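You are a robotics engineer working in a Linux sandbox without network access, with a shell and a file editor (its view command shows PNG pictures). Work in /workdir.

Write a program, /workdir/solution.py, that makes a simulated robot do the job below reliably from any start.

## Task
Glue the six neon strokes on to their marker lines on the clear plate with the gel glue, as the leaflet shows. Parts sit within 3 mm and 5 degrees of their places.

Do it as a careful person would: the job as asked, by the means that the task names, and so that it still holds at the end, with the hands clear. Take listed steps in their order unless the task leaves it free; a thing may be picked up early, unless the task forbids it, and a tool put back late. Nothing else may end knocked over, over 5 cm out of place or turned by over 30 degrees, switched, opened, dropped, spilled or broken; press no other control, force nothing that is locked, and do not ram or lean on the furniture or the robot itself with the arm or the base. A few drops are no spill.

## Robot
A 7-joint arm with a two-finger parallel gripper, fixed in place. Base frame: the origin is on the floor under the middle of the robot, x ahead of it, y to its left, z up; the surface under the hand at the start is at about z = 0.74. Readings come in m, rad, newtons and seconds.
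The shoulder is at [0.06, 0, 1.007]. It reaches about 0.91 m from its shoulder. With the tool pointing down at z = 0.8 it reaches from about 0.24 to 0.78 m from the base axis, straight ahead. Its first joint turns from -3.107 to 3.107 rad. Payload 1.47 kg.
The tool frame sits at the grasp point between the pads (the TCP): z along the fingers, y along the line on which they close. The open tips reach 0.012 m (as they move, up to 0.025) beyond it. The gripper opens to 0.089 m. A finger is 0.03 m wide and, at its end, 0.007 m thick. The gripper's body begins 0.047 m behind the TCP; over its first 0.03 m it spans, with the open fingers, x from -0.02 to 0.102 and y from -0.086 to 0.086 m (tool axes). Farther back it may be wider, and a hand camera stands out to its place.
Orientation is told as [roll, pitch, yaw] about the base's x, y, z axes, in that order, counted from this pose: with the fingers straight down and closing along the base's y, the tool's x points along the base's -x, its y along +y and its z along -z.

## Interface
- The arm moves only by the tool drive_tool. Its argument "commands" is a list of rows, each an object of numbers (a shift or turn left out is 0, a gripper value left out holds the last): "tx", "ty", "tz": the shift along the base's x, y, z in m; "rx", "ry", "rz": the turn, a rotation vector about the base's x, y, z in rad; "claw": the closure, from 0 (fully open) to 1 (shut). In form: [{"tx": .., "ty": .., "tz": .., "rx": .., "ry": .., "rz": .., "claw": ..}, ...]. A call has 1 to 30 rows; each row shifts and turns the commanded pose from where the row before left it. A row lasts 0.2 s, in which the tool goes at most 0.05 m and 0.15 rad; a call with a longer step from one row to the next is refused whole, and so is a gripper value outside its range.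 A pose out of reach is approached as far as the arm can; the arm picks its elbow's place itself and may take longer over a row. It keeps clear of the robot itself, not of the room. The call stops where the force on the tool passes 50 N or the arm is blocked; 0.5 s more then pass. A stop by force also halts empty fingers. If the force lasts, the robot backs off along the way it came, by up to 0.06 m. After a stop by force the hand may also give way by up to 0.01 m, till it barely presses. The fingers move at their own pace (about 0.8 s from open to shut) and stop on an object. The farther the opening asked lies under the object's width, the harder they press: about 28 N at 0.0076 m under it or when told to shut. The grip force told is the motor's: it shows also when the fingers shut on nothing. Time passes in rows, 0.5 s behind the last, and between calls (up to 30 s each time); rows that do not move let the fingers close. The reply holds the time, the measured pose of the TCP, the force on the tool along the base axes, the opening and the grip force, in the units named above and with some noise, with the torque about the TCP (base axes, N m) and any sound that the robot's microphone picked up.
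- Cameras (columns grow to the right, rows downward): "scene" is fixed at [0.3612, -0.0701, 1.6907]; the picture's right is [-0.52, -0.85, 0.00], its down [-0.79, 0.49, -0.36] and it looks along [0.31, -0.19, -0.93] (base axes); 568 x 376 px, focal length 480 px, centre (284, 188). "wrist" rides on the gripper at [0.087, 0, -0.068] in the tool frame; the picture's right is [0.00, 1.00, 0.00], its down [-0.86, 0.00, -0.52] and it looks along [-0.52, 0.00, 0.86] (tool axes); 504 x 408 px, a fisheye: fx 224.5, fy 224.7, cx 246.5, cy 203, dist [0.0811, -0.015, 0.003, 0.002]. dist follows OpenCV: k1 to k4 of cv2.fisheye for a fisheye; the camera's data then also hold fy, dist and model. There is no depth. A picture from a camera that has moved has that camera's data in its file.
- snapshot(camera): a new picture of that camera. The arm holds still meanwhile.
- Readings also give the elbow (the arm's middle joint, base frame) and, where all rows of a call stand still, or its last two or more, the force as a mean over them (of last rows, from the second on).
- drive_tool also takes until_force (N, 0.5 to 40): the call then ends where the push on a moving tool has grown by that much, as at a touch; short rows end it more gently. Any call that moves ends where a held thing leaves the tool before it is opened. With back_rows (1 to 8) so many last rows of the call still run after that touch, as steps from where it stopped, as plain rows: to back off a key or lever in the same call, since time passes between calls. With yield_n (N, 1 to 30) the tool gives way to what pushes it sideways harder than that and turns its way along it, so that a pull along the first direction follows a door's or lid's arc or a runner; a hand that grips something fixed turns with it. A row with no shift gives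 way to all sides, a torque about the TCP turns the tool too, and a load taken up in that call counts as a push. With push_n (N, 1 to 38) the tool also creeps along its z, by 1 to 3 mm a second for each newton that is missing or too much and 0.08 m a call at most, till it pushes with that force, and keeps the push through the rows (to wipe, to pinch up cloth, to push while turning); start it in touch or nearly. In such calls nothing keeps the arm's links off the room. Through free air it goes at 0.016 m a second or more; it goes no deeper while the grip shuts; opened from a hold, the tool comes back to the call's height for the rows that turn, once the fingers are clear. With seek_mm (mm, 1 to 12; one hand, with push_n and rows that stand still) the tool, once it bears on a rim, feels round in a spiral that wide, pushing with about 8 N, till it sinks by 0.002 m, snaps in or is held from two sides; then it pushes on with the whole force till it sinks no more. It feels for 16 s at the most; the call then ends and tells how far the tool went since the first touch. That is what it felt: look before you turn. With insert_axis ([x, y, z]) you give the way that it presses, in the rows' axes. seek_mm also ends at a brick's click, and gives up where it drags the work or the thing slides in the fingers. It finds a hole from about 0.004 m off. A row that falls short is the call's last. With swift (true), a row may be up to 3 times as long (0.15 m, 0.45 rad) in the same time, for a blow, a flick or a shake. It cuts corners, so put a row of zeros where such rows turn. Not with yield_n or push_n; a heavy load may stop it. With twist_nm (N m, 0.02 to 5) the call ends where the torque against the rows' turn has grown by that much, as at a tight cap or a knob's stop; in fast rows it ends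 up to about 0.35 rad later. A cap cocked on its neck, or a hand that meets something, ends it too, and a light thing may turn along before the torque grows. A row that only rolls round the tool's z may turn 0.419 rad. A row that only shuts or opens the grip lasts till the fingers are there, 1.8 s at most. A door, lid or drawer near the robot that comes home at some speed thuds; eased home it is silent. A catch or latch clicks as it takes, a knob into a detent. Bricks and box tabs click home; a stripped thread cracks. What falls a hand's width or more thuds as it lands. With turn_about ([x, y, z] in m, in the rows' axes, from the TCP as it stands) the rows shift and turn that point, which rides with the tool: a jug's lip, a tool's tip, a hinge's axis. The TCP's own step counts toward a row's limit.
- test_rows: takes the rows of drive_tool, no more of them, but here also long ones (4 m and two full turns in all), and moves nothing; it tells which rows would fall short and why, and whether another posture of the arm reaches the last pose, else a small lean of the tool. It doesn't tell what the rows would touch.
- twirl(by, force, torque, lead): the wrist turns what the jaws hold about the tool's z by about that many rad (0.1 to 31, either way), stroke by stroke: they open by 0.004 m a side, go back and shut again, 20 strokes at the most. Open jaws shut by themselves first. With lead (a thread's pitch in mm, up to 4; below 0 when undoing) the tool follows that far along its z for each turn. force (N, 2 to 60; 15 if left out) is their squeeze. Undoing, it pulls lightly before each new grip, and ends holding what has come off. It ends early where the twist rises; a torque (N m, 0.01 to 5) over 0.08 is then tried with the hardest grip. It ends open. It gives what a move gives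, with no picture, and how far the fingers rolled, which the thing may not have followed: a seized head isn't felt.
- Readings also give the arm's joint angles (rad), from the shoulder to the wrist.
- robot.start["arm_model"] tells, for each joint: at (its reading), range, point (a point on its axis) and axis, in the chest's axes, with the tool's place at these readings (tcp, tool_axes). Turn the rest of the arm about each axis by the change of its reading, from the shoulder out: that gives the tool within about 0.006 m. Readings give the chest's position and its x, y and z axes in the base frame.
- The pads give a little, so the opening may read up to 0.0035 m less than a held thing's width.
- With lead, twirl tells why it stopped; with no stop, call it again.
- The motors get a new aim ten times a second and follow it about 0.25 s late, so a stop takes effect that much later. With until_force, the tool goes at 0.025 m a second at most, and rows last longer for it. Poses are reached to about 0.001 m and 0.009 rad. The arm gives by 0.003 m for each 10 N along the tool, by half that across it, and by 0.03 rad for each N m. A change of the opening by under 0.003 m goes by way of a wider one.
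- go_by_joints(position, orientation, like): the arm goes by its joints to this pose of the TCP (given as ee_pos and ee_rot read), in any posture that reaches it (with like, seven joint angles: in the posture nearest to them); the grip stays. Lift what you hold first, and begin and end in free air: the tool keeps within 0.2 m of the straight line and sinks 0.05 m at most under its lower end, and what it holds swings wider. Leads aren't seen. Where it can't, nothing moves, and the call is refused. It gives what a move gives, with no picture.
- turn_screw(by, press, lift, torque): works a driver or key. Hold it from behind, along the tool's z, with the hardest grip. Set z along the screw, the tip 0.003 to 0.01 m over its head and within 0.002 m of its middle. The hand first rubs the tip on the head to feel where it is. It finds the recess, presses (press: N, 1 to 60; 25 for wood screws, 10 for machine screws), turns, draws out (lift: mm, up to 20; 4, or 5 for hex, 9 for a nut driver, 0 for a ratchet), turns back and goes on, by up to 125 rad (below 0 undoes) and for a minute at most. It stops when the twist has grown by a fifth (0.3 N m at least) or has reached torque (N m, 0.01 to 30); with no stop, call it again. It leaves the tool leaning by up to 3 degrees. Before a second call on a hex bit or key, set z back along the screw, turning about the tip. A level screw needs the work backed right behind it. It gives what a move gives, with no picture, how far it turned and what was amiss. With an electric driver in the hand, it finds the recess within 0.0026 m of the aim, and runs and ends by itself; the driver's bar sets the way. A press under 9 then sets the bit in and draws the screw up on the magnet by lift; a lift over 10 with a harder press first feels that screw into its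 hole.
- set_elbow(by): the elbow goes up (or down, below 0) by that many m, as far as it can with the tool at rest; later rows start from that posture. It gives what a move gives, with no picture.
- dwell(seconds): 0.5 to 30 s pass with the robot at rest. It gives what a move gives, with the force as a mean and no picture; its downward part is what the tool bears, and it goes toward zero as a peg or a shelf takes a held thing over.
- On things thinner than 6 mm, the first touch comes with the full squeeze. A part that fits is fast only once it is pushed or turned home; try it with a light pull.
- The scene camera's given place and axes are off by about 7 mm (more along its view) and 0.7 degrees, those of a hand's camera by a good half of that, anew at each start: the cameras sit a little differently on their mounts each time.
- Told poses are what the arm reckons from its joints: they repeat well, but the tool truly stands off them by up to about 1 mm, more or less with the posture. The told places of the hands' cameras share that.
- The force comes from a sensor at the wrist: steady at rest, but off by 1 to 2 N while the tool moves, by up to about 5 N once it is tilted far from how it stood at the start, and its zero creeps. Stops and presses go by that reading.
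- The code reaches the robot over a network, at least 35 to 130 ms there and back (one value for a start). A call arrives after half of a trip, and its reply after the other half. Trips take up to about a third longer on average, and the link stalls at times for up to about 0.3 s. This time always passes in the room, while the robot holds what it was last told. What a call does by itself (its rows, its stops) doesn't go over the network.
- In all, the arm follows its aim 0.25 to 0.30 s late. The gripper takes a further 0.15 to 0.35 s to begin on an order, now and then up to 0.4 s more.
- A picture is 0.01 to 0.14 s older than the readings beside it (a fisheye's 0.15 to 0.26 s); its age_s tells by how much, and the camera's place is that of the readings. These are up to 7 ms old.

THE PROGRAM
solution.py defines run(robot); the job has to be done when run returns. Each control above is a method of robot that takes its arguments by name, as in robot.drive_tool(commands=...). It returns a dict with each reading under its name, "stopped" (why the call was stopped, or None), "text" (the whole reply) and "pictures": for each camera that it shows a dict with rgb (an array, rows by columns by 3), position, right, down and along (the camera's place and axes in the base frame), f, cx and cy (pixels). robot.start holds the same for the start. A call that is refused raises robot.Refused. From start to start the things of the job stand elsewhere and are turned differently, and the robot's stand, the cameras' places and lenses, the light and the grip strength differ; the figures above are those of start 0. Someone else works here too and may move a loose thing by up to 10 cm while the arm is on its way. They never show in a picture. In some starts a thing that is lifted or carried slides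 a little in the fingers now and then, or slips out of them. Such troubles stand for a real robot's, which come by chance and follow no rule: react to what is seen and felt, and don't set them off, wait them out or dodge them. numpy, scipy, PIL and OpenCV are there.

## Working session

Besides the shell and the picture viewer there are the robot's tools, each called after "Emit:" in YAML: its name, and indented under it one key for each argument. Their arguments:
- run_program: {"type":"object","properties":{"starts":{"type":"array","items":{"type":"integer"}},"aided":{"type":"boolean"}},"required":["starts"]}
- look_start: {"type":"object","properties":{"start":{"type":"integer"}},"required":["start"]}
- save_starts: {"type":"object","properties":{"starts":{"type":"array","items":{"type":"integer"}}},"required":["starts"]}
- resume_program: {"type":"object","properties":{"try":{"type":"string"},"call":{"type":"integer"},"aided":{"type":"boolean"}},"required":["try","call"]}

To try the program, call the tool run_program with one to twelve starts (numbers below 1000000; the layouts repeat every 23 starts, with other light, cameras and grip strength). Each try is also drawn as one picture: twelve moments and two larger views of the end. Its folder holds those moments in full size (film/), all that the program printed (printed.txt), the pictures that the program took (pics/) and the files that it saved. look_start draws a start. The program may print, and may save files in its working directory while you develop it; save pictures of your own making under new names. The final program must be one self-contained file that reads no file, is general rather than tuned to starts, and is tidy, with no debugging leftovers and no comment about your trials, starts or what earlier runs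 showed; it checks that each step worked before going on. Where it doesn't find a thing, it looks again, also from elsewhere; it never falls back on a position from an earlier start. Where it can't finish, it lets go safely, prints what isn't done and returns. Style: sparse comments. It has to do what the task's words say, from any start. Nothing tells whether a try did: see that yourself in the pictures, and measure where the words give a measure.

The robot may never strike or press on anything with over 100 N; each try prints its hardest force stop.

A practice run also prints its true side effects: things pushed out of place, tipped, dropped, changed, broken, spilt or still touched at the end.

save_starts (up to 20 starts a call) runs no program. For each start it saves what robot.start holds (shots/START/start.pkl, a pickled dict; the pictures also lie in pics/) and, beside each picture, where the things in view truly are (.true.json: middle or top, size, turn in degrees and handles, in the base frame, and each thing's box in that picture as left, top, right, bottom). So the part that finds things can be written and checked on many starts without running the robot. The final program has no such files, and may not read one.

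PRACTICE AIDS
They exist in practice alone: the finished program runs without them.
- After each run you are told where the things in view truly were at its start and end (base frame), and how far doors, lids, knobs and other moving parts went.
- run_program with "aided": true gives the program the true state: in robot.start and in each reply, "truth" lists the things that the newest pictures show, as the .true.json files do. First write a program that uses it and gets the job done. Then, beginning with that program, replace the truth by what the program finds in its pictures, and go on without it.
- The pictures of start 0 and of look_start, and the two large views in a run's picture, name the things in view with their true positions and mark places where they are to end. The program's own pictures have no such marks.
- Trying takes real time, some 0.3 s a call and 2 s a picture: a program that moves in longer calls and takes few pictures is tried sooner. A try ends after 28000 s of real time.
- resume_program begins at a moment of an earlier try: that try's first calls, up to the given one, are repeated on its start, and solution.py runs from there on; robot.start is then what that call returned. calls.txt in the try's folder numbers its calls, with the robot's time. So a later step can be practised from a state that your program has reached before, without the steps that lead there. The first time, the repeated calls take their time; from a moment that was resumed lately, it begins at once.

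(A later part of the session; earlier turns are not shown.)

```bash
cd /workdir; ls; wc -l src/*.py; cat dev/build.sh; cat src/10_head.py
```

```text
bak
dev
pics
runs
shots
solution.py
src
start0
  304 src/10_head.py
  230 src/20_view.py
  169 src/30_strokes.py
  191 src/35_things.py
  188 src/50_arm.py
  332 src/60_room.py
  705 src/70_job.py
 2119 total
#!/bin/bash
# build.sh [final | extra.py ...]
cd /workdir
python3 - "$@" <<'P'
import sys,glob
final=sys.argv[1:]==['final']
files=sorted(glob.glob('src/*.py'))+([] if final else ['dev/dbg.py']+sys.argv[1:])
text='\n\n\n'.join(open(f).read().strip('\n') for f in files)+'\n'
if final: text=''.join(l for l in text.splitlines(True) if not l.rstrip().endswith('# dbg'))
open('solution.py','w').write(text)
P
python3 -c "exec(open('/workdir/solution.py').read())"
"""Glue the six neon strokes of the cocktail sign on to their marker lines."""
from contextlib import suppress
from copy import copy
from functools import cached_property, lru_cache
from itertools import islice, product

import cv2
import numpy as np
from scipy.ndimage import map_coordinates
from scipy.optimize import least_squares
from scipy.spatial import cKDTree
from scipy.spatial.transform import Rotation

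MM = 0.001
UP = np.array([0.0, 0.0, 1.0])
TABLE_Z = 0.74
PLATE_RISE = 7 * MM
SHOULDER = np.array([0.06, 0.0, 1.007])
MAX_OPENING = 0.0888


class Trouble(Exception):
    """A step did not work."""


class Stuck(Trouble):
    """Something has fallen into the wet glue and set there."""


# ---------------------------------------------------------------- geometry

def pose(position=(0, 0, 0), rotation=None):
    T = np.eye(4)
    T[:3, 3] = position
    if rotation is not None:
        T[:3, :3] = rotation
    return T


def turn(axis, angle):
    return Rotation.from_euler(axis, angle).as_matrix()


def flat_pose(x, y, z, yaw):
    return pose((x, y, z), turn("z", yaw))


def nudge(v):
    return pose(v[:3], Rotation.from_rotvec(v[3:6]).as_matrix())


def inverse(T):
    return pose(-T[:3, :3].T @ T[:3, 3], T[:3, :3].T)


def apply(T, points):
    return np.asarray(points) @ T[:3, :3].T + T[:3, 3]


def shifted(T, by):
    return pose(T[:3, 3] + by, T[:3, :3])


def tilt_of(T):
    return np.arccos(np.clip(T[2, 2], -1, 1))


def yaw_of(T):
    return np.arctan2(T[1, 0], T[0, 0])


def wrap(angle):
    return (angle + np.pi) % (2 * np.pi) - np.pi


def norm(v):
    return np.linalg.norm(v, axis=-1)


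def at_height(xy, z):
    xy = np.asarray(xy, float)
    return np.concatenate([xy, np.broadcast_to(z, xy.shape[:-1])[..., None]], axis=-1)


DOWN = np.diag([-1.0, 1.0, -1.0])


def hand(position, yaw, lean=0.0):
    """Tool pose; the camera looks along yaw, and lean swings the fingertips that way."""
    return pose(position, turn("z", yaw) @ turn("y", -lean) @ DOWN)


def bearing(position):
    return np.arctan2(position[1] - SHOULDER[1], position[0] - SHOULDER[0])


def outward(position):
    a = bearing(position)
    return np.array([np.cos(a), np.sin(a), 0.0])


# ---------------------------------------------------------------- the sign

def arc(centre, radius, angles):
    return np.asarray(centre) + radius * np.c_[np.cos(angles), np.sin(angles)]


def bent(a, b, c, radius):
    a, b, c = (np.array(p, float) for p in (a, b, c))
    u, v = (a - b) / norm(a - b), (c - b) / norm(c - b)
    half = np.arccos(u @ v) / 2
    centre = b + (u + v) / norm(u + v) * radius / np.sin(half)
    first, last = (np.arctan2(*(b + w * radius / np.tan(half) - centre)[::-1]) for w in (u, v))
    return np.vstack([a, arc(centre, radius, first + wrap(last - first) * np.linspace(0, 1, 6)), c])


HALF_WIDTH, HEIGHT = 4 * MM, 16 * MM
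LEVELS = np.array([0, 3, 6, 9, 12, 13.2, 14.3, 15.2, 15.8]) * MM
SEEN_HIGHER, SEEN_SHORTER = 0.8 * MM, 0.5 * MM  # edges are lost in shadow and blur


def half_width(z):
    return np.sqrt(np.maximum(HALF_WIDTH ** 2 - np.maximum(z - HEIGHT + HALF_WIDTH, 0) ** 2, 0))


class Stroke:
    """A wall with a round top. Its frame is the plate's, moved to the middle of its foot.

    dots are shares of its length. A hold is a place on the wall (mm from the start, or from the end
    if below 0) or, across the curl, a direction and a shift."""
    half, height, tip_rise = HALF_WIDTH, HEIGHT, 4 * MM

    def __init__(self, name, colour, line_mm, dots, holds):
        self.name, self.colour, self.thing = name, colour, self
        line = np.array(line_mm, float) * MM
        self.runs = np.r_[0, np.cumsum(norm(np.diff(line, axis=0)))]
        self.length = self.runs[-1]
        self.straight = len(line) == 2
        self.line = line
        middle = self.along(np.linspace(0, self.length, 50))[0].mean(0)
        self.line = line - middle
        self.home = pose(at_height(middle, 0))
        self.homes = [self.home, self.home @ flat_pose(0, 0, 0, np.pi)] if self.straight else [self.home]
        self.dots = np.array(dots) * self.length
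        self.holds = [self._wall_hold(h * MM) if np.isscalar(h) else self._span_hold(*h) for h in holds]
        self.spine = self.along(np.linspace(0, self.length, int(self.length / (2 * MM)) + 1))[0]
        self.core = at_height(self.spine[1:-1], self.height / 2)
        self.hull = self.skin([0.0], 5 * MM)

    def _wall_hold(self, s):
        p, t = self.along(s % self.length)
        return flat_pose(*p, 0, np.arctan2(t[1], t[0])), 2 * self.half

    def _span_hold(self, degrees, shift_mm):
        centre = at_height(CURL_CENTRE * MM, 0) - self.home[:3, 3]
        place = pose(centre, turn("z", np.radians(degrees + 90))) @ pose((shift_mm * MM, 0, 0))
        return place, 2 * (CURL_RADIUS * MM + HALF_WIDTH)

    def along(self, s):
        def point(q):
            return np.stack([np.interp(q, self.runs, self.line[:, k]) for k in (0, 1)], axis=-1)

        tangent = point(s + 1.5 * MM) - point(s - 1.5 * MM)
        return point(s), tangent / norm(tangent)[..., None]

    def offsets(self, xy):
        """How far points lie aside of the line, and beyond its ends."""
        legs = np.diff(self.line, axis=0) / np.diff(self.runs)[:, None]
        starts = self.line[:-1]
        ahead = xy @ legs.T - (starts * legs).sum(1)
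        normals = legs[:, ::-1] * [1, -1]
        aside = xy @ normals.T - (starts * normals).sum(1)
        gaps = np.hypot(aside, ahead - np.clip(ahead, 0, np.diff(self.runs)))
        leg = gaps.argmin(-1)[..., None]
        gap, aside, run = (np.take_along_axis(a, leg, -1)[..., 0] for a in (gaps, aside, ahead + self.runs[:-1]))
        beyond = np.maximum(-run, run - self.length)
        return np.where(beyond > 0, np.abs(aside), gap), beyond

    def gaps(self, origin, rays):
        """How far these rays pass by; below 0 where they meet the stroke."""
        sink = np.maximum(-rays[:, 2:], 0.05)
        runs = (origin[2] - SEEN_HIGHER - LEVELS) / sink
        aside, beyond = self.offsets(origin[:2] + rays[:, None, :2] * runs[..., None])
        return np.maximum(aside - half_width(LEVELS), beyond + SEEN_SHORTER).min(1)

    def on_cut_end(self, origin, rays):
        """Which of these rays meet one of the cut ends, where the colour is broken by the wires."""
        hit = np.zeros(len(rays), bool)
        for p, t, side in zip(*self.along(np.array([0, self.length])), (-1, 1)):
            end = inverse(flat_pose(*p, 0, np.arctan2(*(side * t)[::-1])))
            o, d = apply(end, origin), rays @ end[:3, :3].T
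            q = o + d * (o[0] / np.maximum(-d[:, :1], 1e-6))
            hit |= (o[0] > 0) & (np.abs(q[:, 1]) < self.half + 2 * MM) & (np.abs(q[:, 2] - 4 * MM) < 8 * MM)
        return hit

    def could_cover(self, points):
        return 0.6 < np.sqrt(points.var(0).sum() / self.spine.var(0).sum()) < 1.9

    def rough_yaw(self, points):
        return min(np.radians(np.arange(0, 360, 8)),
                   key=lambda a: (cKDTree(self.spine).query(points @ turn("z", a)[:2, :2])[0] ** 2).sum())

    def skin(self, levels, step=1.5 * MM):
        p, t = self.along(np.linspace(0, self.length, int(self.length / step) + 1))
        n = t[:, ::-1] * [1, -1]
        return np.vstack([at_height(p + side * half_width(z) * n, z) for z in levels for side in (-1, 1)])


CURL_CENTRE, CURL_RADIUS = np.array([-58.0, 52.0]), 21
STROKES = [
    Stroke("blue vee", "blue", bent((-58, 25), (0, -33), (58, 25), 12), (0.12, 0.5, 0.88), (50, -50, 40, -40, 22, -22)),
    Stroke("long blue stroke", "blue", [(-62, 40), (62, 40)], (0.2, 0.5, 0.8), (62, 45, -45, 25, -25)),
    Stroke("short green stroke", "green", [(0, -38), (0, -72)], (0.27, 0.73), (17,)),
    Stroke("long green stroke", "green", [(-36, -83), (36, -83)], (0.2, 0.8), (36, 13, -13, 8, -8)),
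    Stroke("orange curl", "orange", arc(CURL_CENTRE, CURL_RADIUS, np.radians(np.linspace(-5, 205, 15))),
           (0.25, 0.75), ((10, 0), (12, 5), (14, 7))),
    Stroke("pink hook", "pink", bent((12, 50), (28, 78), (66, 84), 15), (0.3, 0.8), (-15, -11, 10, 13, 16)),
]


class Bottle:
    """The glue bottle's yellow body between two heights. Its frame is at the nozzle's tip."""
    name, colour = "glue bottle", "yellow"
    RADIUS, TOP, ROUNDING = 12.7 * MM, 97 * MM, 4 * MM

    def __init__(self, low, high):
        self.low, self.high = low, high
        self.core = at_height(np.zeros((12, 2)), np.linspace(low + 6 * MM, self.TOP - 6 * MM, 12))
        self.hull = np.vstack([(0, 0, 0), at_height(arc((0, 0), self.RADIUS, np.arange(6)), low)])

    def gaps(self, origin, rays):
        nearest = -(rays[:, :2] @ origin[:2]) / np.maximum(norm(rays[:, :2]) ** 2, 0.01)
        p = origin + rays[:, None] * (nearest[:, None] + np.linspace(-0.04, 0.04, 81))[..., None]
        q = np.stack([norm(p[..., :2]) - self.RADIUS, p[..., 2] - self.high], axis=-1) + self.ROUNDING
        rounded = norm(np.maximum(q, 0)) + np.minimum(q.max(-1), 0) - self.ROUNDING
        return np.maximum(rounded, self.low - p[..., 2]).min(1)

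    def could_cover(self, points):
        return 10 * MM < np.sqrt(points.var(0).sum()) < 80 * MM

    def rough_yaw(self, _points):
        return 0.0


BOTTLE, BOTTLE_IN_HOLDER = Bottle(31.8 * MM, 95 * MM), Bottle(46 * MM, Bottle.TOP)
HOLDER_FLOOR, HOLDER_DEPTH = 12 * MM, 48 * MM


class Fallen(Stroke):
    """Something straight that lies on its side: a stroke with its round edge to +y, the bottle with its nozzle to +x.

    upright is the thing's own frame in this one."""

    def __init__(self, thing):
        angles = np.radians(np.arange(0, 181, 15))
        if thing is BOTTLE:
            length, self.half, self.height = thing.TOP - thing.low, thing.RADIUS, 2 * thing.RADIUS
            self.left = self.half * np.sin(angles)
            self.right = -self.left
            self.upright = pose((thing.TOP - length / 2, 0, self.half), turn("y", -np.pi / 2) @ turn("z", np.pi))
        else:
            length, self.half, self.height, self.tip_rise = thing.length, HEIGHT / 2, 2 * HALF_WIDTH, 1.5 * MM
            self.left, self.right = self.half - HALF_WIDTH * (1 - np.sin(angles)), -self.half
            self.upright = pose((0, -self.half, HALF_WIDTH), turn("x", -np.pi / 2)) @ inverse(thing.holds[0][0])
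        self.levels = self.height * (1 - np.cos(angles)) / 2
        super().__init__(thing.name, thing.colour, [(0, 0), (length / MM, 0)], (),
                         length / MM * np.array([0.5, 0.35, 0.65, 0.22, 0.78, 0.05, 0.95]))
        self.thing = thing

    def gaps(self, origin, rays):
        runs = (origin[2] - self.levels) / np.maximum(-rays[:, 2:], 0.05)
        x, y = origin[0] + rays[:, :1] * runs, origin[1] + rays[:, 1:2] * runs
        return np.max([y - self.left, self.right - y, np.abs(x) - self.length / 2], axis=0).min(1)


class Tumbled(Stroke):
    """A stroke in any attitude. Its holds are at half its height, across its walls or from its foot to its top.

    Turned over by twin, it has nearly the same outline."""

    def __init__(self, thing):
        vars(self).update(vars(thing), hull=thing.skin([0.0, HEIGHT], 5 * MM))
        chord, middle = self.line[-1] - self.line[0], pose(HEIGHT / 2 * UP)
        between = flat_pose(*(self.line[0] + chord / 2), HEIGHT / 2, np.arctan2(chord[1], chord[0]))
        self.twin = between @ pose(rotation=turn("y", np.pi)) @ inverse(between)
        self.holds = [(place @ middle, width) for place, width in thing.holds[:4]] + [
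            (self._wall_hold(share * self.length)[0] @ middle @ pose(rotation=turn("x", np.pi / 2)), HEIGHT)
            for share in (0.5, 0.2, 0.8)]

    def gaps(self, origin, rays):
        def distance(runs):
            p = origin + rays[:, None] * runs[..., None]
            aside, beyond = self.offsets(p[..., :2])
            wall = np.hypot(aside, np.maximum(p[..., 2] - HEIGHT + HALF_WIDTH, 0)) - HALF_WIDTH
            return np.max([wall, beyond, -p[..., 2]], axis=0)

        reach = norm(self.hull).max() + 4 * MM
        runs = np.arange(-reach, reach, 4 * MM) - (rays @ origin)[:, None]
        nearest = np.take_along_axis(runs, distance(runs).argmin(1)[:, None], 1)
        return distance(nearest + np.linspace(-3.6, 3.6, 13) * MM).min(1)


FALLEN = {thing: Fallen(thing) for thing in [BOTTLE] + [s for s in STROKES if s.straight]}
TUMBLED = {stroke: Tumbled(stroke) for stroke in STROKES}
```

```bash
cd /workdir; cat src/50_arm.py
```

```text
# ---------------------------------------------------------------- the arm

def spare_reach(T):
    """How much the arm could still stretch at this tool pose."""
    flange = T[..., :3, 3] - 0.247 * T[..., :3, 2] - SHOULDER
    along = (flange * T[..., :3, 2]).sum(-1)
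    across = np.sqrt(np.maximum(norm(flange) ** 2 - along ** 2, 0))
    return 0.649 - np.hypot(along, across - 0.076)


def to_polar(T):
    """Radius, bearing, height, tilt (two parts) and winding of a tool pose, about the first joint.

    The last joint can't wind through 0, where the camera points at the robot."""
    b = bearing(T[:3, 3])
    R = turn("z", -b) @ T[:3, :3] @ DOWN
    tilt = np.cross(UP, R[:, 2])
    tilt *= np.arccos(np.clip(R[2, 2], -1, 1)) / (norm(tilt) + 1e-12)
    winding = yaw_of(Rotation.from_rotvec(-tilt).as_matrix() @ R) % (2 * np.pi)
    return np.array([norm(T[:2, 3] - SHOULDER[:2]), b, T[2, 3], tilt[0], tilt[1], winding])


def from_polar(v):
    position = [SHOULDER[0] + v[0] * np.cos(v[1]), SHOULDER[1] + v[0] * np.sin(v[1]), v[2]]
    tilt = Rotation.from_rotvec([v[3], v[4], 0]).as_matrix()
    return pose(position, turn("z", v[1]) @ tilt @ turn("z", v[5]) @ DOWN)


def within_reach(T, spare=0.012):
    for _ in range(60):
        if spare_reach(T) >= spare:
            break
        T = shifted(T, -4 * MM * outward(T[:3, 3]))
    return T


def sweep(start, end, height, pull, load=np.zeros((1, 3))):
    """Poses from one polar pose to another, pulled towards the robot between.

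    The load, points in the tool frame, stays above height."""
    span = np.abs(end - start)
    n = int(np.ceil(max(np.hypot(span[0], span[1] * max(start[0], end[0])) / 0.04,
                        (abs(end[5] + end[1] - start[5] - start[1]) + norm(span[3:5])) / 0.125, 1)))
    poses = []
    for share in np.linspace(0, 1, n + 1):
        v = start + share * (end - start)
        v[0] = min(v[0], max(max(start[0], end[0]) - pull, 0.4))
        v[2] = max(v[2], height - (load @ from_polar(v)[2, :3]).min())
        poses.append(within_reach(from_polar(v)))
    return poses


def change(A, B):
    return np.r_[B[:3, 3] - A[:3, 3], Rotation.from_matrix(B[:3, :3] @ A[:3, :3].T).as_rotvec()]


def in_steps(poses, step):
    """The way through these poses, cut into steps that fit a row."""
    way = poses[:1]
    for A, B in zip(poses, poses[1:]):
        d = change(A, B)
        n = int(np.ceil(max(norm(d[:3]) / step, norm(d[3:]) / 0.14) - 1e-6))
        way += [pose(A[:3, 3] + d[:3] * k / n, Rotation.from_rotvec(d[3:] * k / n).as_matrix() @ A[:3, :3])
                for k in range(1, n + 1)]
    return way


def rows_for(poses):
    return [dict(zip(("tx", "ty", "tz", "rx", "ry", "rz"), change(A, B).tolist())) for A, B in zip(poses, poses[1:])]


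def claw(opening):
    return float(np.clip(1 - opening / MAX_OPENING, 0, 1))


class Arm:
    def __init__(self, robot):
        self.robot = robot
        self.reading = robot.start
        self.aim = self.tool
        self.mounts = {"wrist": np.zeros(6), "scene": np.zeros(6)}
        self.on_hand = inverse(self.tool) @ told_place(robot.start["pictures"]["wrist"])

    @property
    def tool(self):
        return pose(self.reading["ee_pos"], turn("xyz", self.reading["ee_rot"]) @ DOWN)

    @property
    def opening(self):
        return self.reading["opening"]

    @property
    def time(self):
        return self.reading["time_s"]

    @property
    def polar(self):
        v = to_polar(self.aim)
        v[5] += 2 * np.pi * np.round((np.pi - self.reading["joint angles"][6] - v[5]) / (2 * np.pi))
        return v

    def view(self, picture, camera):
        told = self.tool @ self.on_hand if camera == "wrist" else told_place(picture)
        return View(picture, told, self.mounts[camera])

    def look(self, camera="wrist"):
        return dbg_look(self, camera)  # dbg
        return self.view(self.robot.snapshot(camera=camera)["pictures"][camera], camera)

    def wait(self, seconds):
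        self.reading = self.robot.dwell(seconds=seconds)

    def follow(self, poses, step=0.045, opening=None, rest=0, **options):
        """Drive through the poses, then rest for some rows; tells whether the arm got there."""
        rows = rows_for(in_steps([self.aim] + poses, step)) + [{"tz": 0.0} for _ in range(rest)] or [{"tz": 0.0}]
        if opening is not None:
            rows[0]["claw"] = claw(opening)
        self.aim = poses[-1]
        for k in range(0, len(rows), 30):
            self.reading = self.robot.drive_tool(commands=rows[k:k + 30], **options)
            if self.reading["stopped"]:
                break
        off = change(self.aim, self.tool)
        failed = bool(self.reading["stopped"]) or norm(off[:3]) > 4 * MM or norm(off[3:]) > 0.03
        if failed:
            self.aim = self.tool if norm(off[3:]) > 0.03 else shifted(self.aim, off[:3])
        return not failed

    def move(self, poses, step=0.045, **options):
        if self.follow(poses, step, **options):
            return
        nearly = not self.reading["stopped"] and norm((poses[-1] - self.tool)[:3, 3]) < 0.015
        if not (nearly and self.follow(poses[-1:], step, rest=1)):
            raise Trouble(f"the arm did not get there ({self.reading['stopped'] or 'out of reach'})")

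    def rise(self, height, **options):
        self.move([shifted(self.aim, height * UP)], 0.02, **options)

    def raised(self, height):
        """The aim, raised by as much of this height as the arm can reach."""
        return next((T for T in (shifted(self.aim, h * UP) for h in np.arange(height, 0, -4 * MM))
                     if spare_reach(T) > 0.008), self.aim)

    def feel(self, goal, force=2.0, step=2.5 * MM):
        """Go gently towards the goal; tells whether something was touched."""
        return not self.follow([goal], step, until_force=force)

    def seek_down(self):
        """Feel round on a rim for the hole."""
        self.reading = self.robot.drive_tool(commands=[{"tz": 0.0}] * 3, push_n=5, seek_mm=5, insert_axis=[0, 0, -1])
        self.aim = self.tool

    @property
    def contorted(self):
        joints = self.reading["joint angles"]
        return abs(joints[2]) > 0.5 or joints[5] < 0

    def refold(self, T):
        """Go by the joints into the plain posture, elbow up; by way of a place nearby, if need be."""
        v = to_polar(T)
        for detour in ([], [(0.08, 0, 0.08, 0, 0, np.pi - v[5])], [(-0.05, 0.3, 0.12, 0, 0, 2.0 - v[5])]):
            try:
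                for stop in [v + d for d in detour] + [v]:
                    P = from_polar(stop)
                    self.reading = self.robot.go_by_joints(
                        position=P[:3, 3].tolist(), like=[stop[1], 0.2, 0.0, 1.8, 0.0, 1.1, np.pi - stop[5]],
                        orientation=Rotation.from_matrix(P[:3, :3] @ DOWN).as_euler("xyz").tolist())
                    self.aim = self.tool
                return
            except self.robot.Refused:
                dbg("refused", self.reading["joint angles"])  # dbg
                continue
        raise Trouble("the arm found no way into its plain posture")

    def can_follow(self, poses):
        picks = [self.aim] + poses[::-1][::len(poses) // 30 + 1][::-1]
        return "fall short" not in self.robot.test_rows(commands=rows_for(picks))["text"]

    def settle(self, point, goal):
        """Trim the aim until this point of the tool frame stands at the goal."""
        for _ in range(2):
            error = goal - apply(self.tool, point)
            if norm(error) < 0.7 * MM:
                break
            self.move([shifted(self.aim, 0.8 * error)])

    def fingers(self, opening):
        self.reading = self.robot.drive_tool(commands=[{"claw": claw(opening)}])
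```

```bash
cd /workdir; cat src/60_room.py
```

```text
# ---------------------------------------------------------------- the room and the hand in it

PLATE_HALF = np.array([0.112, 0.117])
HOLDER_WALL, HOLDER_FOOT = 22 * MM, 42 * MM
CLUTTER_HEIGHT = 30 * MM
FINGER_HALF = 15 * MM


def finger_reach(opening):
    return 0.025 - 0.013 * (max(opening - 0.015, 0) / (MAX_OPENING - 0.015)) ** 2


def box_points(x, y, z, step):
    sides = [np.linspace(a, b, int(np.ceil((b - a) / step)) + 1) for a, b in (x, y, z)]
    p = np.stack(np.meshgrid(*sides), axis=-1).reshape(-1, 3)
    return p[np.any((p == p.min(0)) | (p == p.max(0)), axis=1)]


@lru_cache
def hand_points(opening):
    half, tip = opening / 2, finger_reach(opening)
    wing = max(0.065, half + 0.044)
    finger = np.vstack([box_points((-FINGER_HALF, FINGER_HALF), (half, half + 0.0065), (0, tip), 5 * MM),
                        box_points((-0.01, 0.01), (half, half + 0.013), (-0.012, tip - 0.011), 7 * MM),
                        box_points((-0.018, 0.018), (half, half + 0.02), (-0.042, -0.012), 0.015)])
    return np.vstack([finger, finger * [1, -1, 1],
                      box_points((-0.02, 0.02), (-wing, wing), (-0.077, -0.044), 0.012),
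                      box_points((-0.035, 0.035), (-0.068, 0.068), (-0.12, -0.077), 0.02),
                      box_points((0.02, 0.104), (-0.03, 0.03), (-0.1, -0.047), 0.02),
                      box_points((-0.055, 0.055), (-0.055, 0.055), (-0.32, -0.12), 0.04)])


class Room:
    """What stands where. things holds the poses of the strokes and of whatever has fallen."""

    def __init__(self, plate, holder, leaflets, bare):
        self.plate, self.holder, self.leaflets = plate, holder, leaflets
        self.things = {}
        self.bottle_home = True
        self.bare = bare
        self.to_clutter = None

    @property
    def table(self):
        return self.plate[2, 3] - PLATE_RISE

    def with_thing(self, shape, T):
        room = copy(self)
        room.things = {**self.things, shape: T}
        return room

    def others(self, shape):
        return [(s, T) for s, T in self.things.items() if s.name != shape.name]

    def forget(self, shape):
        self.things = dict(self.others(shape))

    def on_look_alike(self, shape, points):
        """Which points, seen from above, lie on another thing of the shape's colour."""
        hit = np.zeros(points.shape[:-1], bool)
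        for other, T in self.others(shape):
            if other.colour == shape.colour:
                hit |= np.max(other.offsets((points[..., :2] - T[:2, 3]) @ T[:2, :2]), axis=0) < other.half + 5 * MM
        return hit

    def by_the_plate(self, points, margin=0.0):
        return np.all(np.abs(apply(inverse(self.plate), points)[..., :2]) < PLATE_HALF + margin, axis=-1)

    def flat_on_table(self, shape):
        foot = apply(self.things[shape], shape.hull)
        return np.abs(foot[:, 2] - self.table).max() < 3 * MM and not self.by_the_plate(foot).any()

    def note_clutter(self):
        """Whatever is neither bare table nor one of the known things counts as low clutter."""
        grid = area_grid(CELL, self.table)
        known = self.by_the_plate(grid, CELL) | (norm(grid[..., :2] - self.holder[:2, 3]) < HOLDER_FOOT + 8 * MM)
        for shape, T in self.things.items():
            known |= shape.offsets(apply(inverse(T), grid)[..., :2])[0] < shape.half + 8 * MM
        self.bare |= known
        clutter = cv2.morphologyEx((~self.bare).astype(np.uint8), cv2.MORPH_OPEN, np.ones((3, 3), np.uint8))
        self.to_clutter = (cv2.distanceTransform(1 - clutter, cv2.DIST_L2, 5) - 1) * CELL

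    def clearance(self, points, ignore=()):
        """The least room between these points and anything, beyond a margin that suits that thing."""
        h = points[:, 2] - self.table
        gaps = [h.min() - 1.2 * MM]
        for leaflet in self.leaflets:
            p = apply(inverse(leaflet), points)
            face = (h * LEAFLET_SLOPE - p[:, 0]) / np.hypot(1, LEAFLET_SLOPE)
            gaps.append(np.max([face - 5 * MM, np.abs(p[:, 1]) - LEAFLET_WIDTH / 2 - 0.03,
                                h - LEAFLET_HEIGHT - 0.01], axis=0).min())
        aside = norm(points[:, :2] - self.holder[:2, 3])
        gaps.append(np.maximum(aside - HOLDER_WALL, h - HOLDER_FLOOR - HOLDER_DEPTH - 2 * MM).min())
        gaps.append(np.maximum(aside - HOLDER_FOOT, h - 8 * MM).min())
        if self.bottle_home and BOTTLE not in ignore:
            gaps.append(np.maximum(aside - 0.021, h - HOLDER_FLOOR - BOTTLE.TOP - 8 * MM).min())
        low, h = points[h < 0.06], h[h < 0.06]
        if len(low):
            outside = (np.abs(apply(inverse(self.plate), low)[:, :2]) - PLATE_HALF).max(1)
            gaps.append(np.maximum(outside, h - PLATE_RISE - 1.5 * MM).min())
            cells = ((low[:, :2] - AREA_LOW) / CELL).T
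            gaps.append(np.maximum(map_coordinates(self.to_clutter, cells, order=1), h - CLUTTER_HEIGHT).min())
            for shape, T in self.things.items():
                p = apply(inverse(T), low)
                p = p[norm(p) < 0.1]
                if shape not in ignore and len(p):
                    aside, beyond = shape.offsets(p[:, :2])
                    above = np.abs(p[:, 2] - shape.height / 2) - shape.height / 2
                    gaps.append(np.max([aside - shape.half, beyond, above], axis=0).min() - 1.5 * MM)
        return min(gaps)

    def allows(self, T, opening, ignore=(), rise=0.0, leeway=0.0):
        """Whether the hand can stand at T, and go straight up from there by rise."""
        top = shifted(T, rise * UP)
        if min(spare_reach(T), spare_reach(top)) < 0.012 or not 0.25 < to_polar(T)[5] < 2 * np.pi - 0.25:
            return False
        return all(self.clearance(apply(P, hand_points(opening)), ignore) >= -leeway for P in (T, top))


# ---------------------------------------------------------------- choosing grips

LEANS = (0, 0.15, 0.3, 0.45, 0.6, -0.15, -0.3, -0.45, -0.6)
ROLLS = (0.15, -0.15, 0.3, -0.3, 0.4, -0.4, 0.5, -0.5)
LIFT, RAKE_RISE, TURNING_ROOM = 0.04, 0.025, 0.036
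BOTTLE_GRIP_HEIGHT, BOTTLE_LIFT = 0.084, 0.06


class Grip:
    """A way to hold a shape. Rolled, the hand takes it from the side and tips it part of the way into line."""

    def __init__(self, shape, rank, flip, lean, roll=0.0):
        place, self.width = shape.holds[rank]
        self.shape, self.roll = shape, roll
        self.spread, self.slack = self.width + (0.009 if roll else 0.014), self.width + 0.005
        tip, slant, band = finger_reach(self.width), abs(lean), 5 * MM
        ahead = min(band / max(np.tan(slant), 1e-6), 2 * FINGER_HALF / np.cos(slant) - band * np.tan(slant))
        corner = -np.copysign((ahead - band * np.tan(slant)) / 2, lean)
        rise = min(shape.tip_rise, (4 - min(slant / 0.3, 1)) * MM)
        lowest = np.array([np.copysign(FINGER_HALF, lean), 0, tip])
        self.place = place @ flat_pose(0, 0, 0, flip)
        self.upright = hand((corner, 0, rise), 0, lean) @ pose(-lowest)
        self.cost = 0.25 * rank + 2.5 * slant + 6 * abs(roll)

    def rolled(self, T, roll, opening):
        if not roll:
            return T @ self.place @ self.upright
        middle = self.shape.height / 2 * UP
        tool = pose(middle, turn("x", roll)) @ pose(-middle) @ self.upright
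        sunk = min(apply(tool, hand_points(opening))[:, 2].min() - 1.5 * MM, 0)
        return T @ self.place @ shifted(tool, -sunk * UP)

    def taking(self, T):
        return self.rolled(T, self.roll, self.spread)

    def holding(self, T):
        """The tool's pose when it holds the shape standing at T."""
        return self.rolled(T, 0.65 * self.roll, self.slack)

    def can_take(self, room, T, leeway=0.0):
        return room.allows(self.taking(T), self.spread, [self.shape] if self.roll else [], LIFT, leeway)

    def can_leave(self, room, T):
        return room.allows(self.holding(T), self.slack, [self.shape], LIFT)


def grips(shape, leans=LEANS, rolls=(0.0,)):
    return sorted((Grip(shape, rank, flip, lean, roll) for rank in range(len(shape.holds))
                   for flip in (0, np.pi) for lean in leans for roll in rolls), key=lambda grip: grip.cost)


def placing_ways(room, stroke):
    """Each grip and home with which the stroke can be stood on its line, the best first."""
    T = room.things.get(stroke, room.plate)

    def cost(way):
        grip, home = way
        return grip.cost + 0.12 * abs(to_polar(grip.taking(T))[5] - to_polar(grip.holding(room.plate @ home))[5])

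    return sorted(((grip, home) for grip in grips(stroke) for home in stroke.homes
                   if grip.can_leave(room, room.plate @ home)), key=cost)


def free_spots(room, shape, near):
    """Bare places on the table in easy reach, the nearest first."""
    b = bearing(room.plate[:3, 3])
    spots = [from_polar([r, b + a, room.table, 0, 0, 1])[:3, 3]
             for r in np.arange(0.38, 0.65, 0.04) for a in np.arange(-1.04, 1.05, 0.08)]
    reach = norm(shape.spine).max() + 0.035
    disc = at_height(np.vstack([arc((0, 0), r, np.arange(0, 6.28, 0.2)) for r in np.arange(0, reach, 0.008)]), 4 * MM)
    spots.sort(key=lambda p: norm(p - near) + norm(p - room.plate[:3, 3]))
    return (p for p in spots if room.clearance(p + disc, [shape]) > 0)


def resting_place(room, shape, wanted, can_leave, near):
    """A pose on the table where the shape can be left and then taken with a wanted grip; None if there is none."""
    for spot in islice(free_spots(room, shape, near), 8):
        for yaw in np.radians([0, 30, -30, 60, -60, 90, -90, 120, -120, 150, -150, 180]):
            T = pose(spot, room.plate[:3, :3] @ turn("z", yaw))
            if can_leave(T) and (not wanted or any(g.can_take(room.with_thing(shape, T), T) for g in wanted)):
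                return T
    return None


def staging_way(room, shape, wanted):
    """A grip that takes the shape as it lies, and a better place to leave it; None if there is none."""
    T, choice = room.things[shape], grips(shape, rolls=(0.0, *ROLLS) if shape.height >= HEIGHT else (0.0,))
    for leeway in (0, 3 * MM, 7 * MM):
        for grip in islice((g for g in choice if g.can_take(room, T, leeway)), 4):
            rest = resting_place(room, shape, wanted, lambda R: grip.can_leave(room, R), T[:3, 3])
            if rest is not None:
                return grip, rest
    return None


def on_end(grip, spot, side):
    """A fallen stroke's pose on its cut end, and tool poses that go round it from its edges to its walls.

    The hand stays to one side of the arm's plane, where the wrist would flip."""
    fallen, axis = grip.shape, pose((0, 0, HALF_WIDTH))
    yaw = bearing(spot) + np.pi + 1.3 * side - grip.place[0, 0] * np.pi / 4
    T = pose(spot + fallen.length / 2 * UP, turn("z", yaw) @ turn("y", np.pi / 2) @ grip.place[:3, :3].T)
    return T @ inverse(axis), [T @ pose((0, -2.5 * MM * share, 0), turn("x", -share * np.pi / 2))
                               @ grip.taking(inverse(axis)) for share in np.linspace(0, 1, 13)]


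def upending_ways(room, fallen):
    """Each grip, spot and side with which a fallen stroke can be stood on end and taken anew."""
    spots = (p for p in free_spots(room, fallen, room.things[fallen][:3, 3]) if norm(p[:2] - SHOULDER[:2]) > 0.45)
    for spot in islice(spots, 16):
        for side in (1, -1):
            ways = [(grip, spot, side) for grip in grips(fallen, [0.6])
                    if all(room.allows(P, TURNING_ROOM, [fallen], LIFT) for P in on_end(grip, spot, side)[1][::6])]
            if len(ways) > 1:
                return ways[:2]
    raise Trouble(f"there is no room to stand the {fallen.name} up")


class Pinch(Grip):
    """A way to hold a tumbled stroke that lies at T. Closing fingers that are not square to it turn it into line."""

    def __init__(self, shape, width, T, square, tool):
        self.shape, self.width, self.spread, self.slack = shape, width, width + 0.012, width + 0.005
        self.open, self.closed, self.roll, self.cost = inverse(T) @ tool, inverse(T) @ square, 0.0, 0.0

    def taking(self, T):
        return T @ self.open

    def holding(self, T):
        return T @ self.closed


def pinches(room, shape, share):
    """Each pinch that can take the tumbled stroke as it lies, with the hand rolled by this share of its slant."""
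    T = room.things[shape]
    for (place, width), side in product(shape.holds, (1, -1)):
        hold = T @ place
        x, y, z = side * hold[:3, 1]
        slant, yaw = np.arcsin(np.clip(z, -1, 1)), np.arctan2(-x, y)
        frames = [pose(hold[:3, 3], turn("xz", (k * slant, yaw))) for k in (1, share)]
        for lean, spot in product((0.6, 0.3, 0, -0.3, -0.6), ((0, 8), (8, 8), (-8, 8), (10, 4), (-10, 4), (0, 4))):
            tool = hand((0, 0, 0), 0, lean) @ pose((spot[0] * MM, 0, spot[1] * MM - finger_reach(width)))
            grip = Pinch(shape, width, T, frames[0] @ tool, frames[1] @ tool)
            if abs(z) < 0.65 and grip.can_take(room, T) and room.allows(grip.taking(T), width, [shape]):
                yield grip


def turning_way(room, shape):
    """A pinch, and a pose to leave the tumbled stroke in, that bring it as near upright as one move can."""
    T, ways = room.things[shape], []
    for grip in list(pinches(room, shape, 1.0)) or pinches(room, shape, 0.0):
        pinch_axis = grip.holding(T)[:3, 1]
        axis = np.cross(pinch_axis, UP) if shape.straight else pinch_axis
        for axis in [np.cross(T[:3, 2], UP)] if tilt_of(T) < 2.6 else [axis, -axis]:
            for angle in np.arange(min(tilt_of(T), 1.6), -0.1, -0.1):
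                R = pose(rotation=Rotation.from_rotvec(angle * axis / norm(axis)).as_matrix() @ T[:3, :3])
                R = shifted(R, -apply(R, shape.hull)[:, 2].min() * UP)
                fall = max(2.5 * MM - apply(grip.holding(R), hand_points(grip.width))[:, 2].min(), 0)
                if fall < 0.012 and grip.holding(R)[2, 2] < -0.5:
                    cost = 30 * fall + 15 * apply(R, shape.core)[:, 2].mean() - angle
                    ways.append((cost, grip, shifted(R, fall * UP)))
                    break
    for _, grip, R in sorted(ways, key=lambda way: way[0])[:12]:
        def can_leave(S):
            return abs(grip.holding(S @ R)[:3, 2] @ outward(S[:3, 3])) < 0.4 and grip.can_leave(room, S @ R)

        rest = resting_place(room, shape, [], can_leave, T[:3, 3])
        if rest is not None:
            return grip, rest @ R
    return None


def raking_way(room, shape):
    """A tool pose with the shut fingertips behind a thing, and a shift that rakes the thing into the open."""
    core = apply(room.things[shape], shape.core)
    middle = core.mean(0)
    way = (next(free_spots(room, shape, middle), SHOULDER) - middle) * [1, 1, 0]
    spots = core[np.argsort(norm(core - middle))][::len(core) // 6]
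    for rise, angle in product((3 * MM, shape.height - 4 * MM), (0, 0.4, -0.4, 0.8, -0.8, 1.2, -1.2, 1.6, -1.6)):
        ahead = turn("z", angle) @ way / norm(way)
        gaps = [room.clearance(core + run * ahead, [shape]) for run in np.arange(0, 0.07, 0.01)]
        if min(gaps) < min(gaps[0], 2 * MM) - 0.5 * MM:
            continue
        for spot, behind, lean, winding in product(spots, (0.012, 0.02, 0.03), (0.3, 0.6, 0.9), (0, 0.6, -0.6)):
            tip = at_height(spot[:2], room.table + rise) - behind * ahead
            tool = hand(tip, bearing(tip) + np.pi + winding, -lean) @ pose((FINGER_HALF, 0, -finger_reach(0)))
            shift = (behind + 0.04) * ahead
            if room.allows(tool, 0.0, rise=RAKE_RISE) and room.allows(shifted(tool, shift), 0.0, [shape]):
                return tool, shift
    raise Trouble(f"the {shape.name} lies where the hand cannot get at it")


def uprighting_ways(room):
    """Each grip on the fallen bottle, and winding, with which it can be turned upright into its holder."""
    fallen = FALLEN[BOTTLE]
    return [(grip, winding) for grip in (Grip(fallen, 3, np.pi, lean) for lean in (-0.75, -0.65, -0.55))
            for winding in (0.3, -0.3, 0.6, -0.6)
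            if room.allows(grip.holding(bottle_at(room.holder[:3, 3], winding) @ inverse(fallen.upright)), 0.05,
                           [fallen], BOTTLE_LIFT)]


def bottle_ways(room, dots):
    """Hand poses, in the bottle's frame, and windings that reach the holder and all these dots."""
    for lean in np.arange(0.4, 0.95, 0.05):
        grip = hand((0, 0, BOTTLE_GRIP_HEIGHT), 0, lean)
        for winding in (0.3, -0.3, 0.6, -0.6):
            if all(room.allows(bottle_at(p, winding) @ grip, 0.05, [BOTTLE], rise)
                   for p, rise in [(room.holder[:3, 3], BOTTLE_LIFT)] + [(p, LIFT) for p in dots]):
                yield grip, winding


def bottle_at(tip, winding):
    return flat_pose(*tip, bearing(tip) + winding)
```

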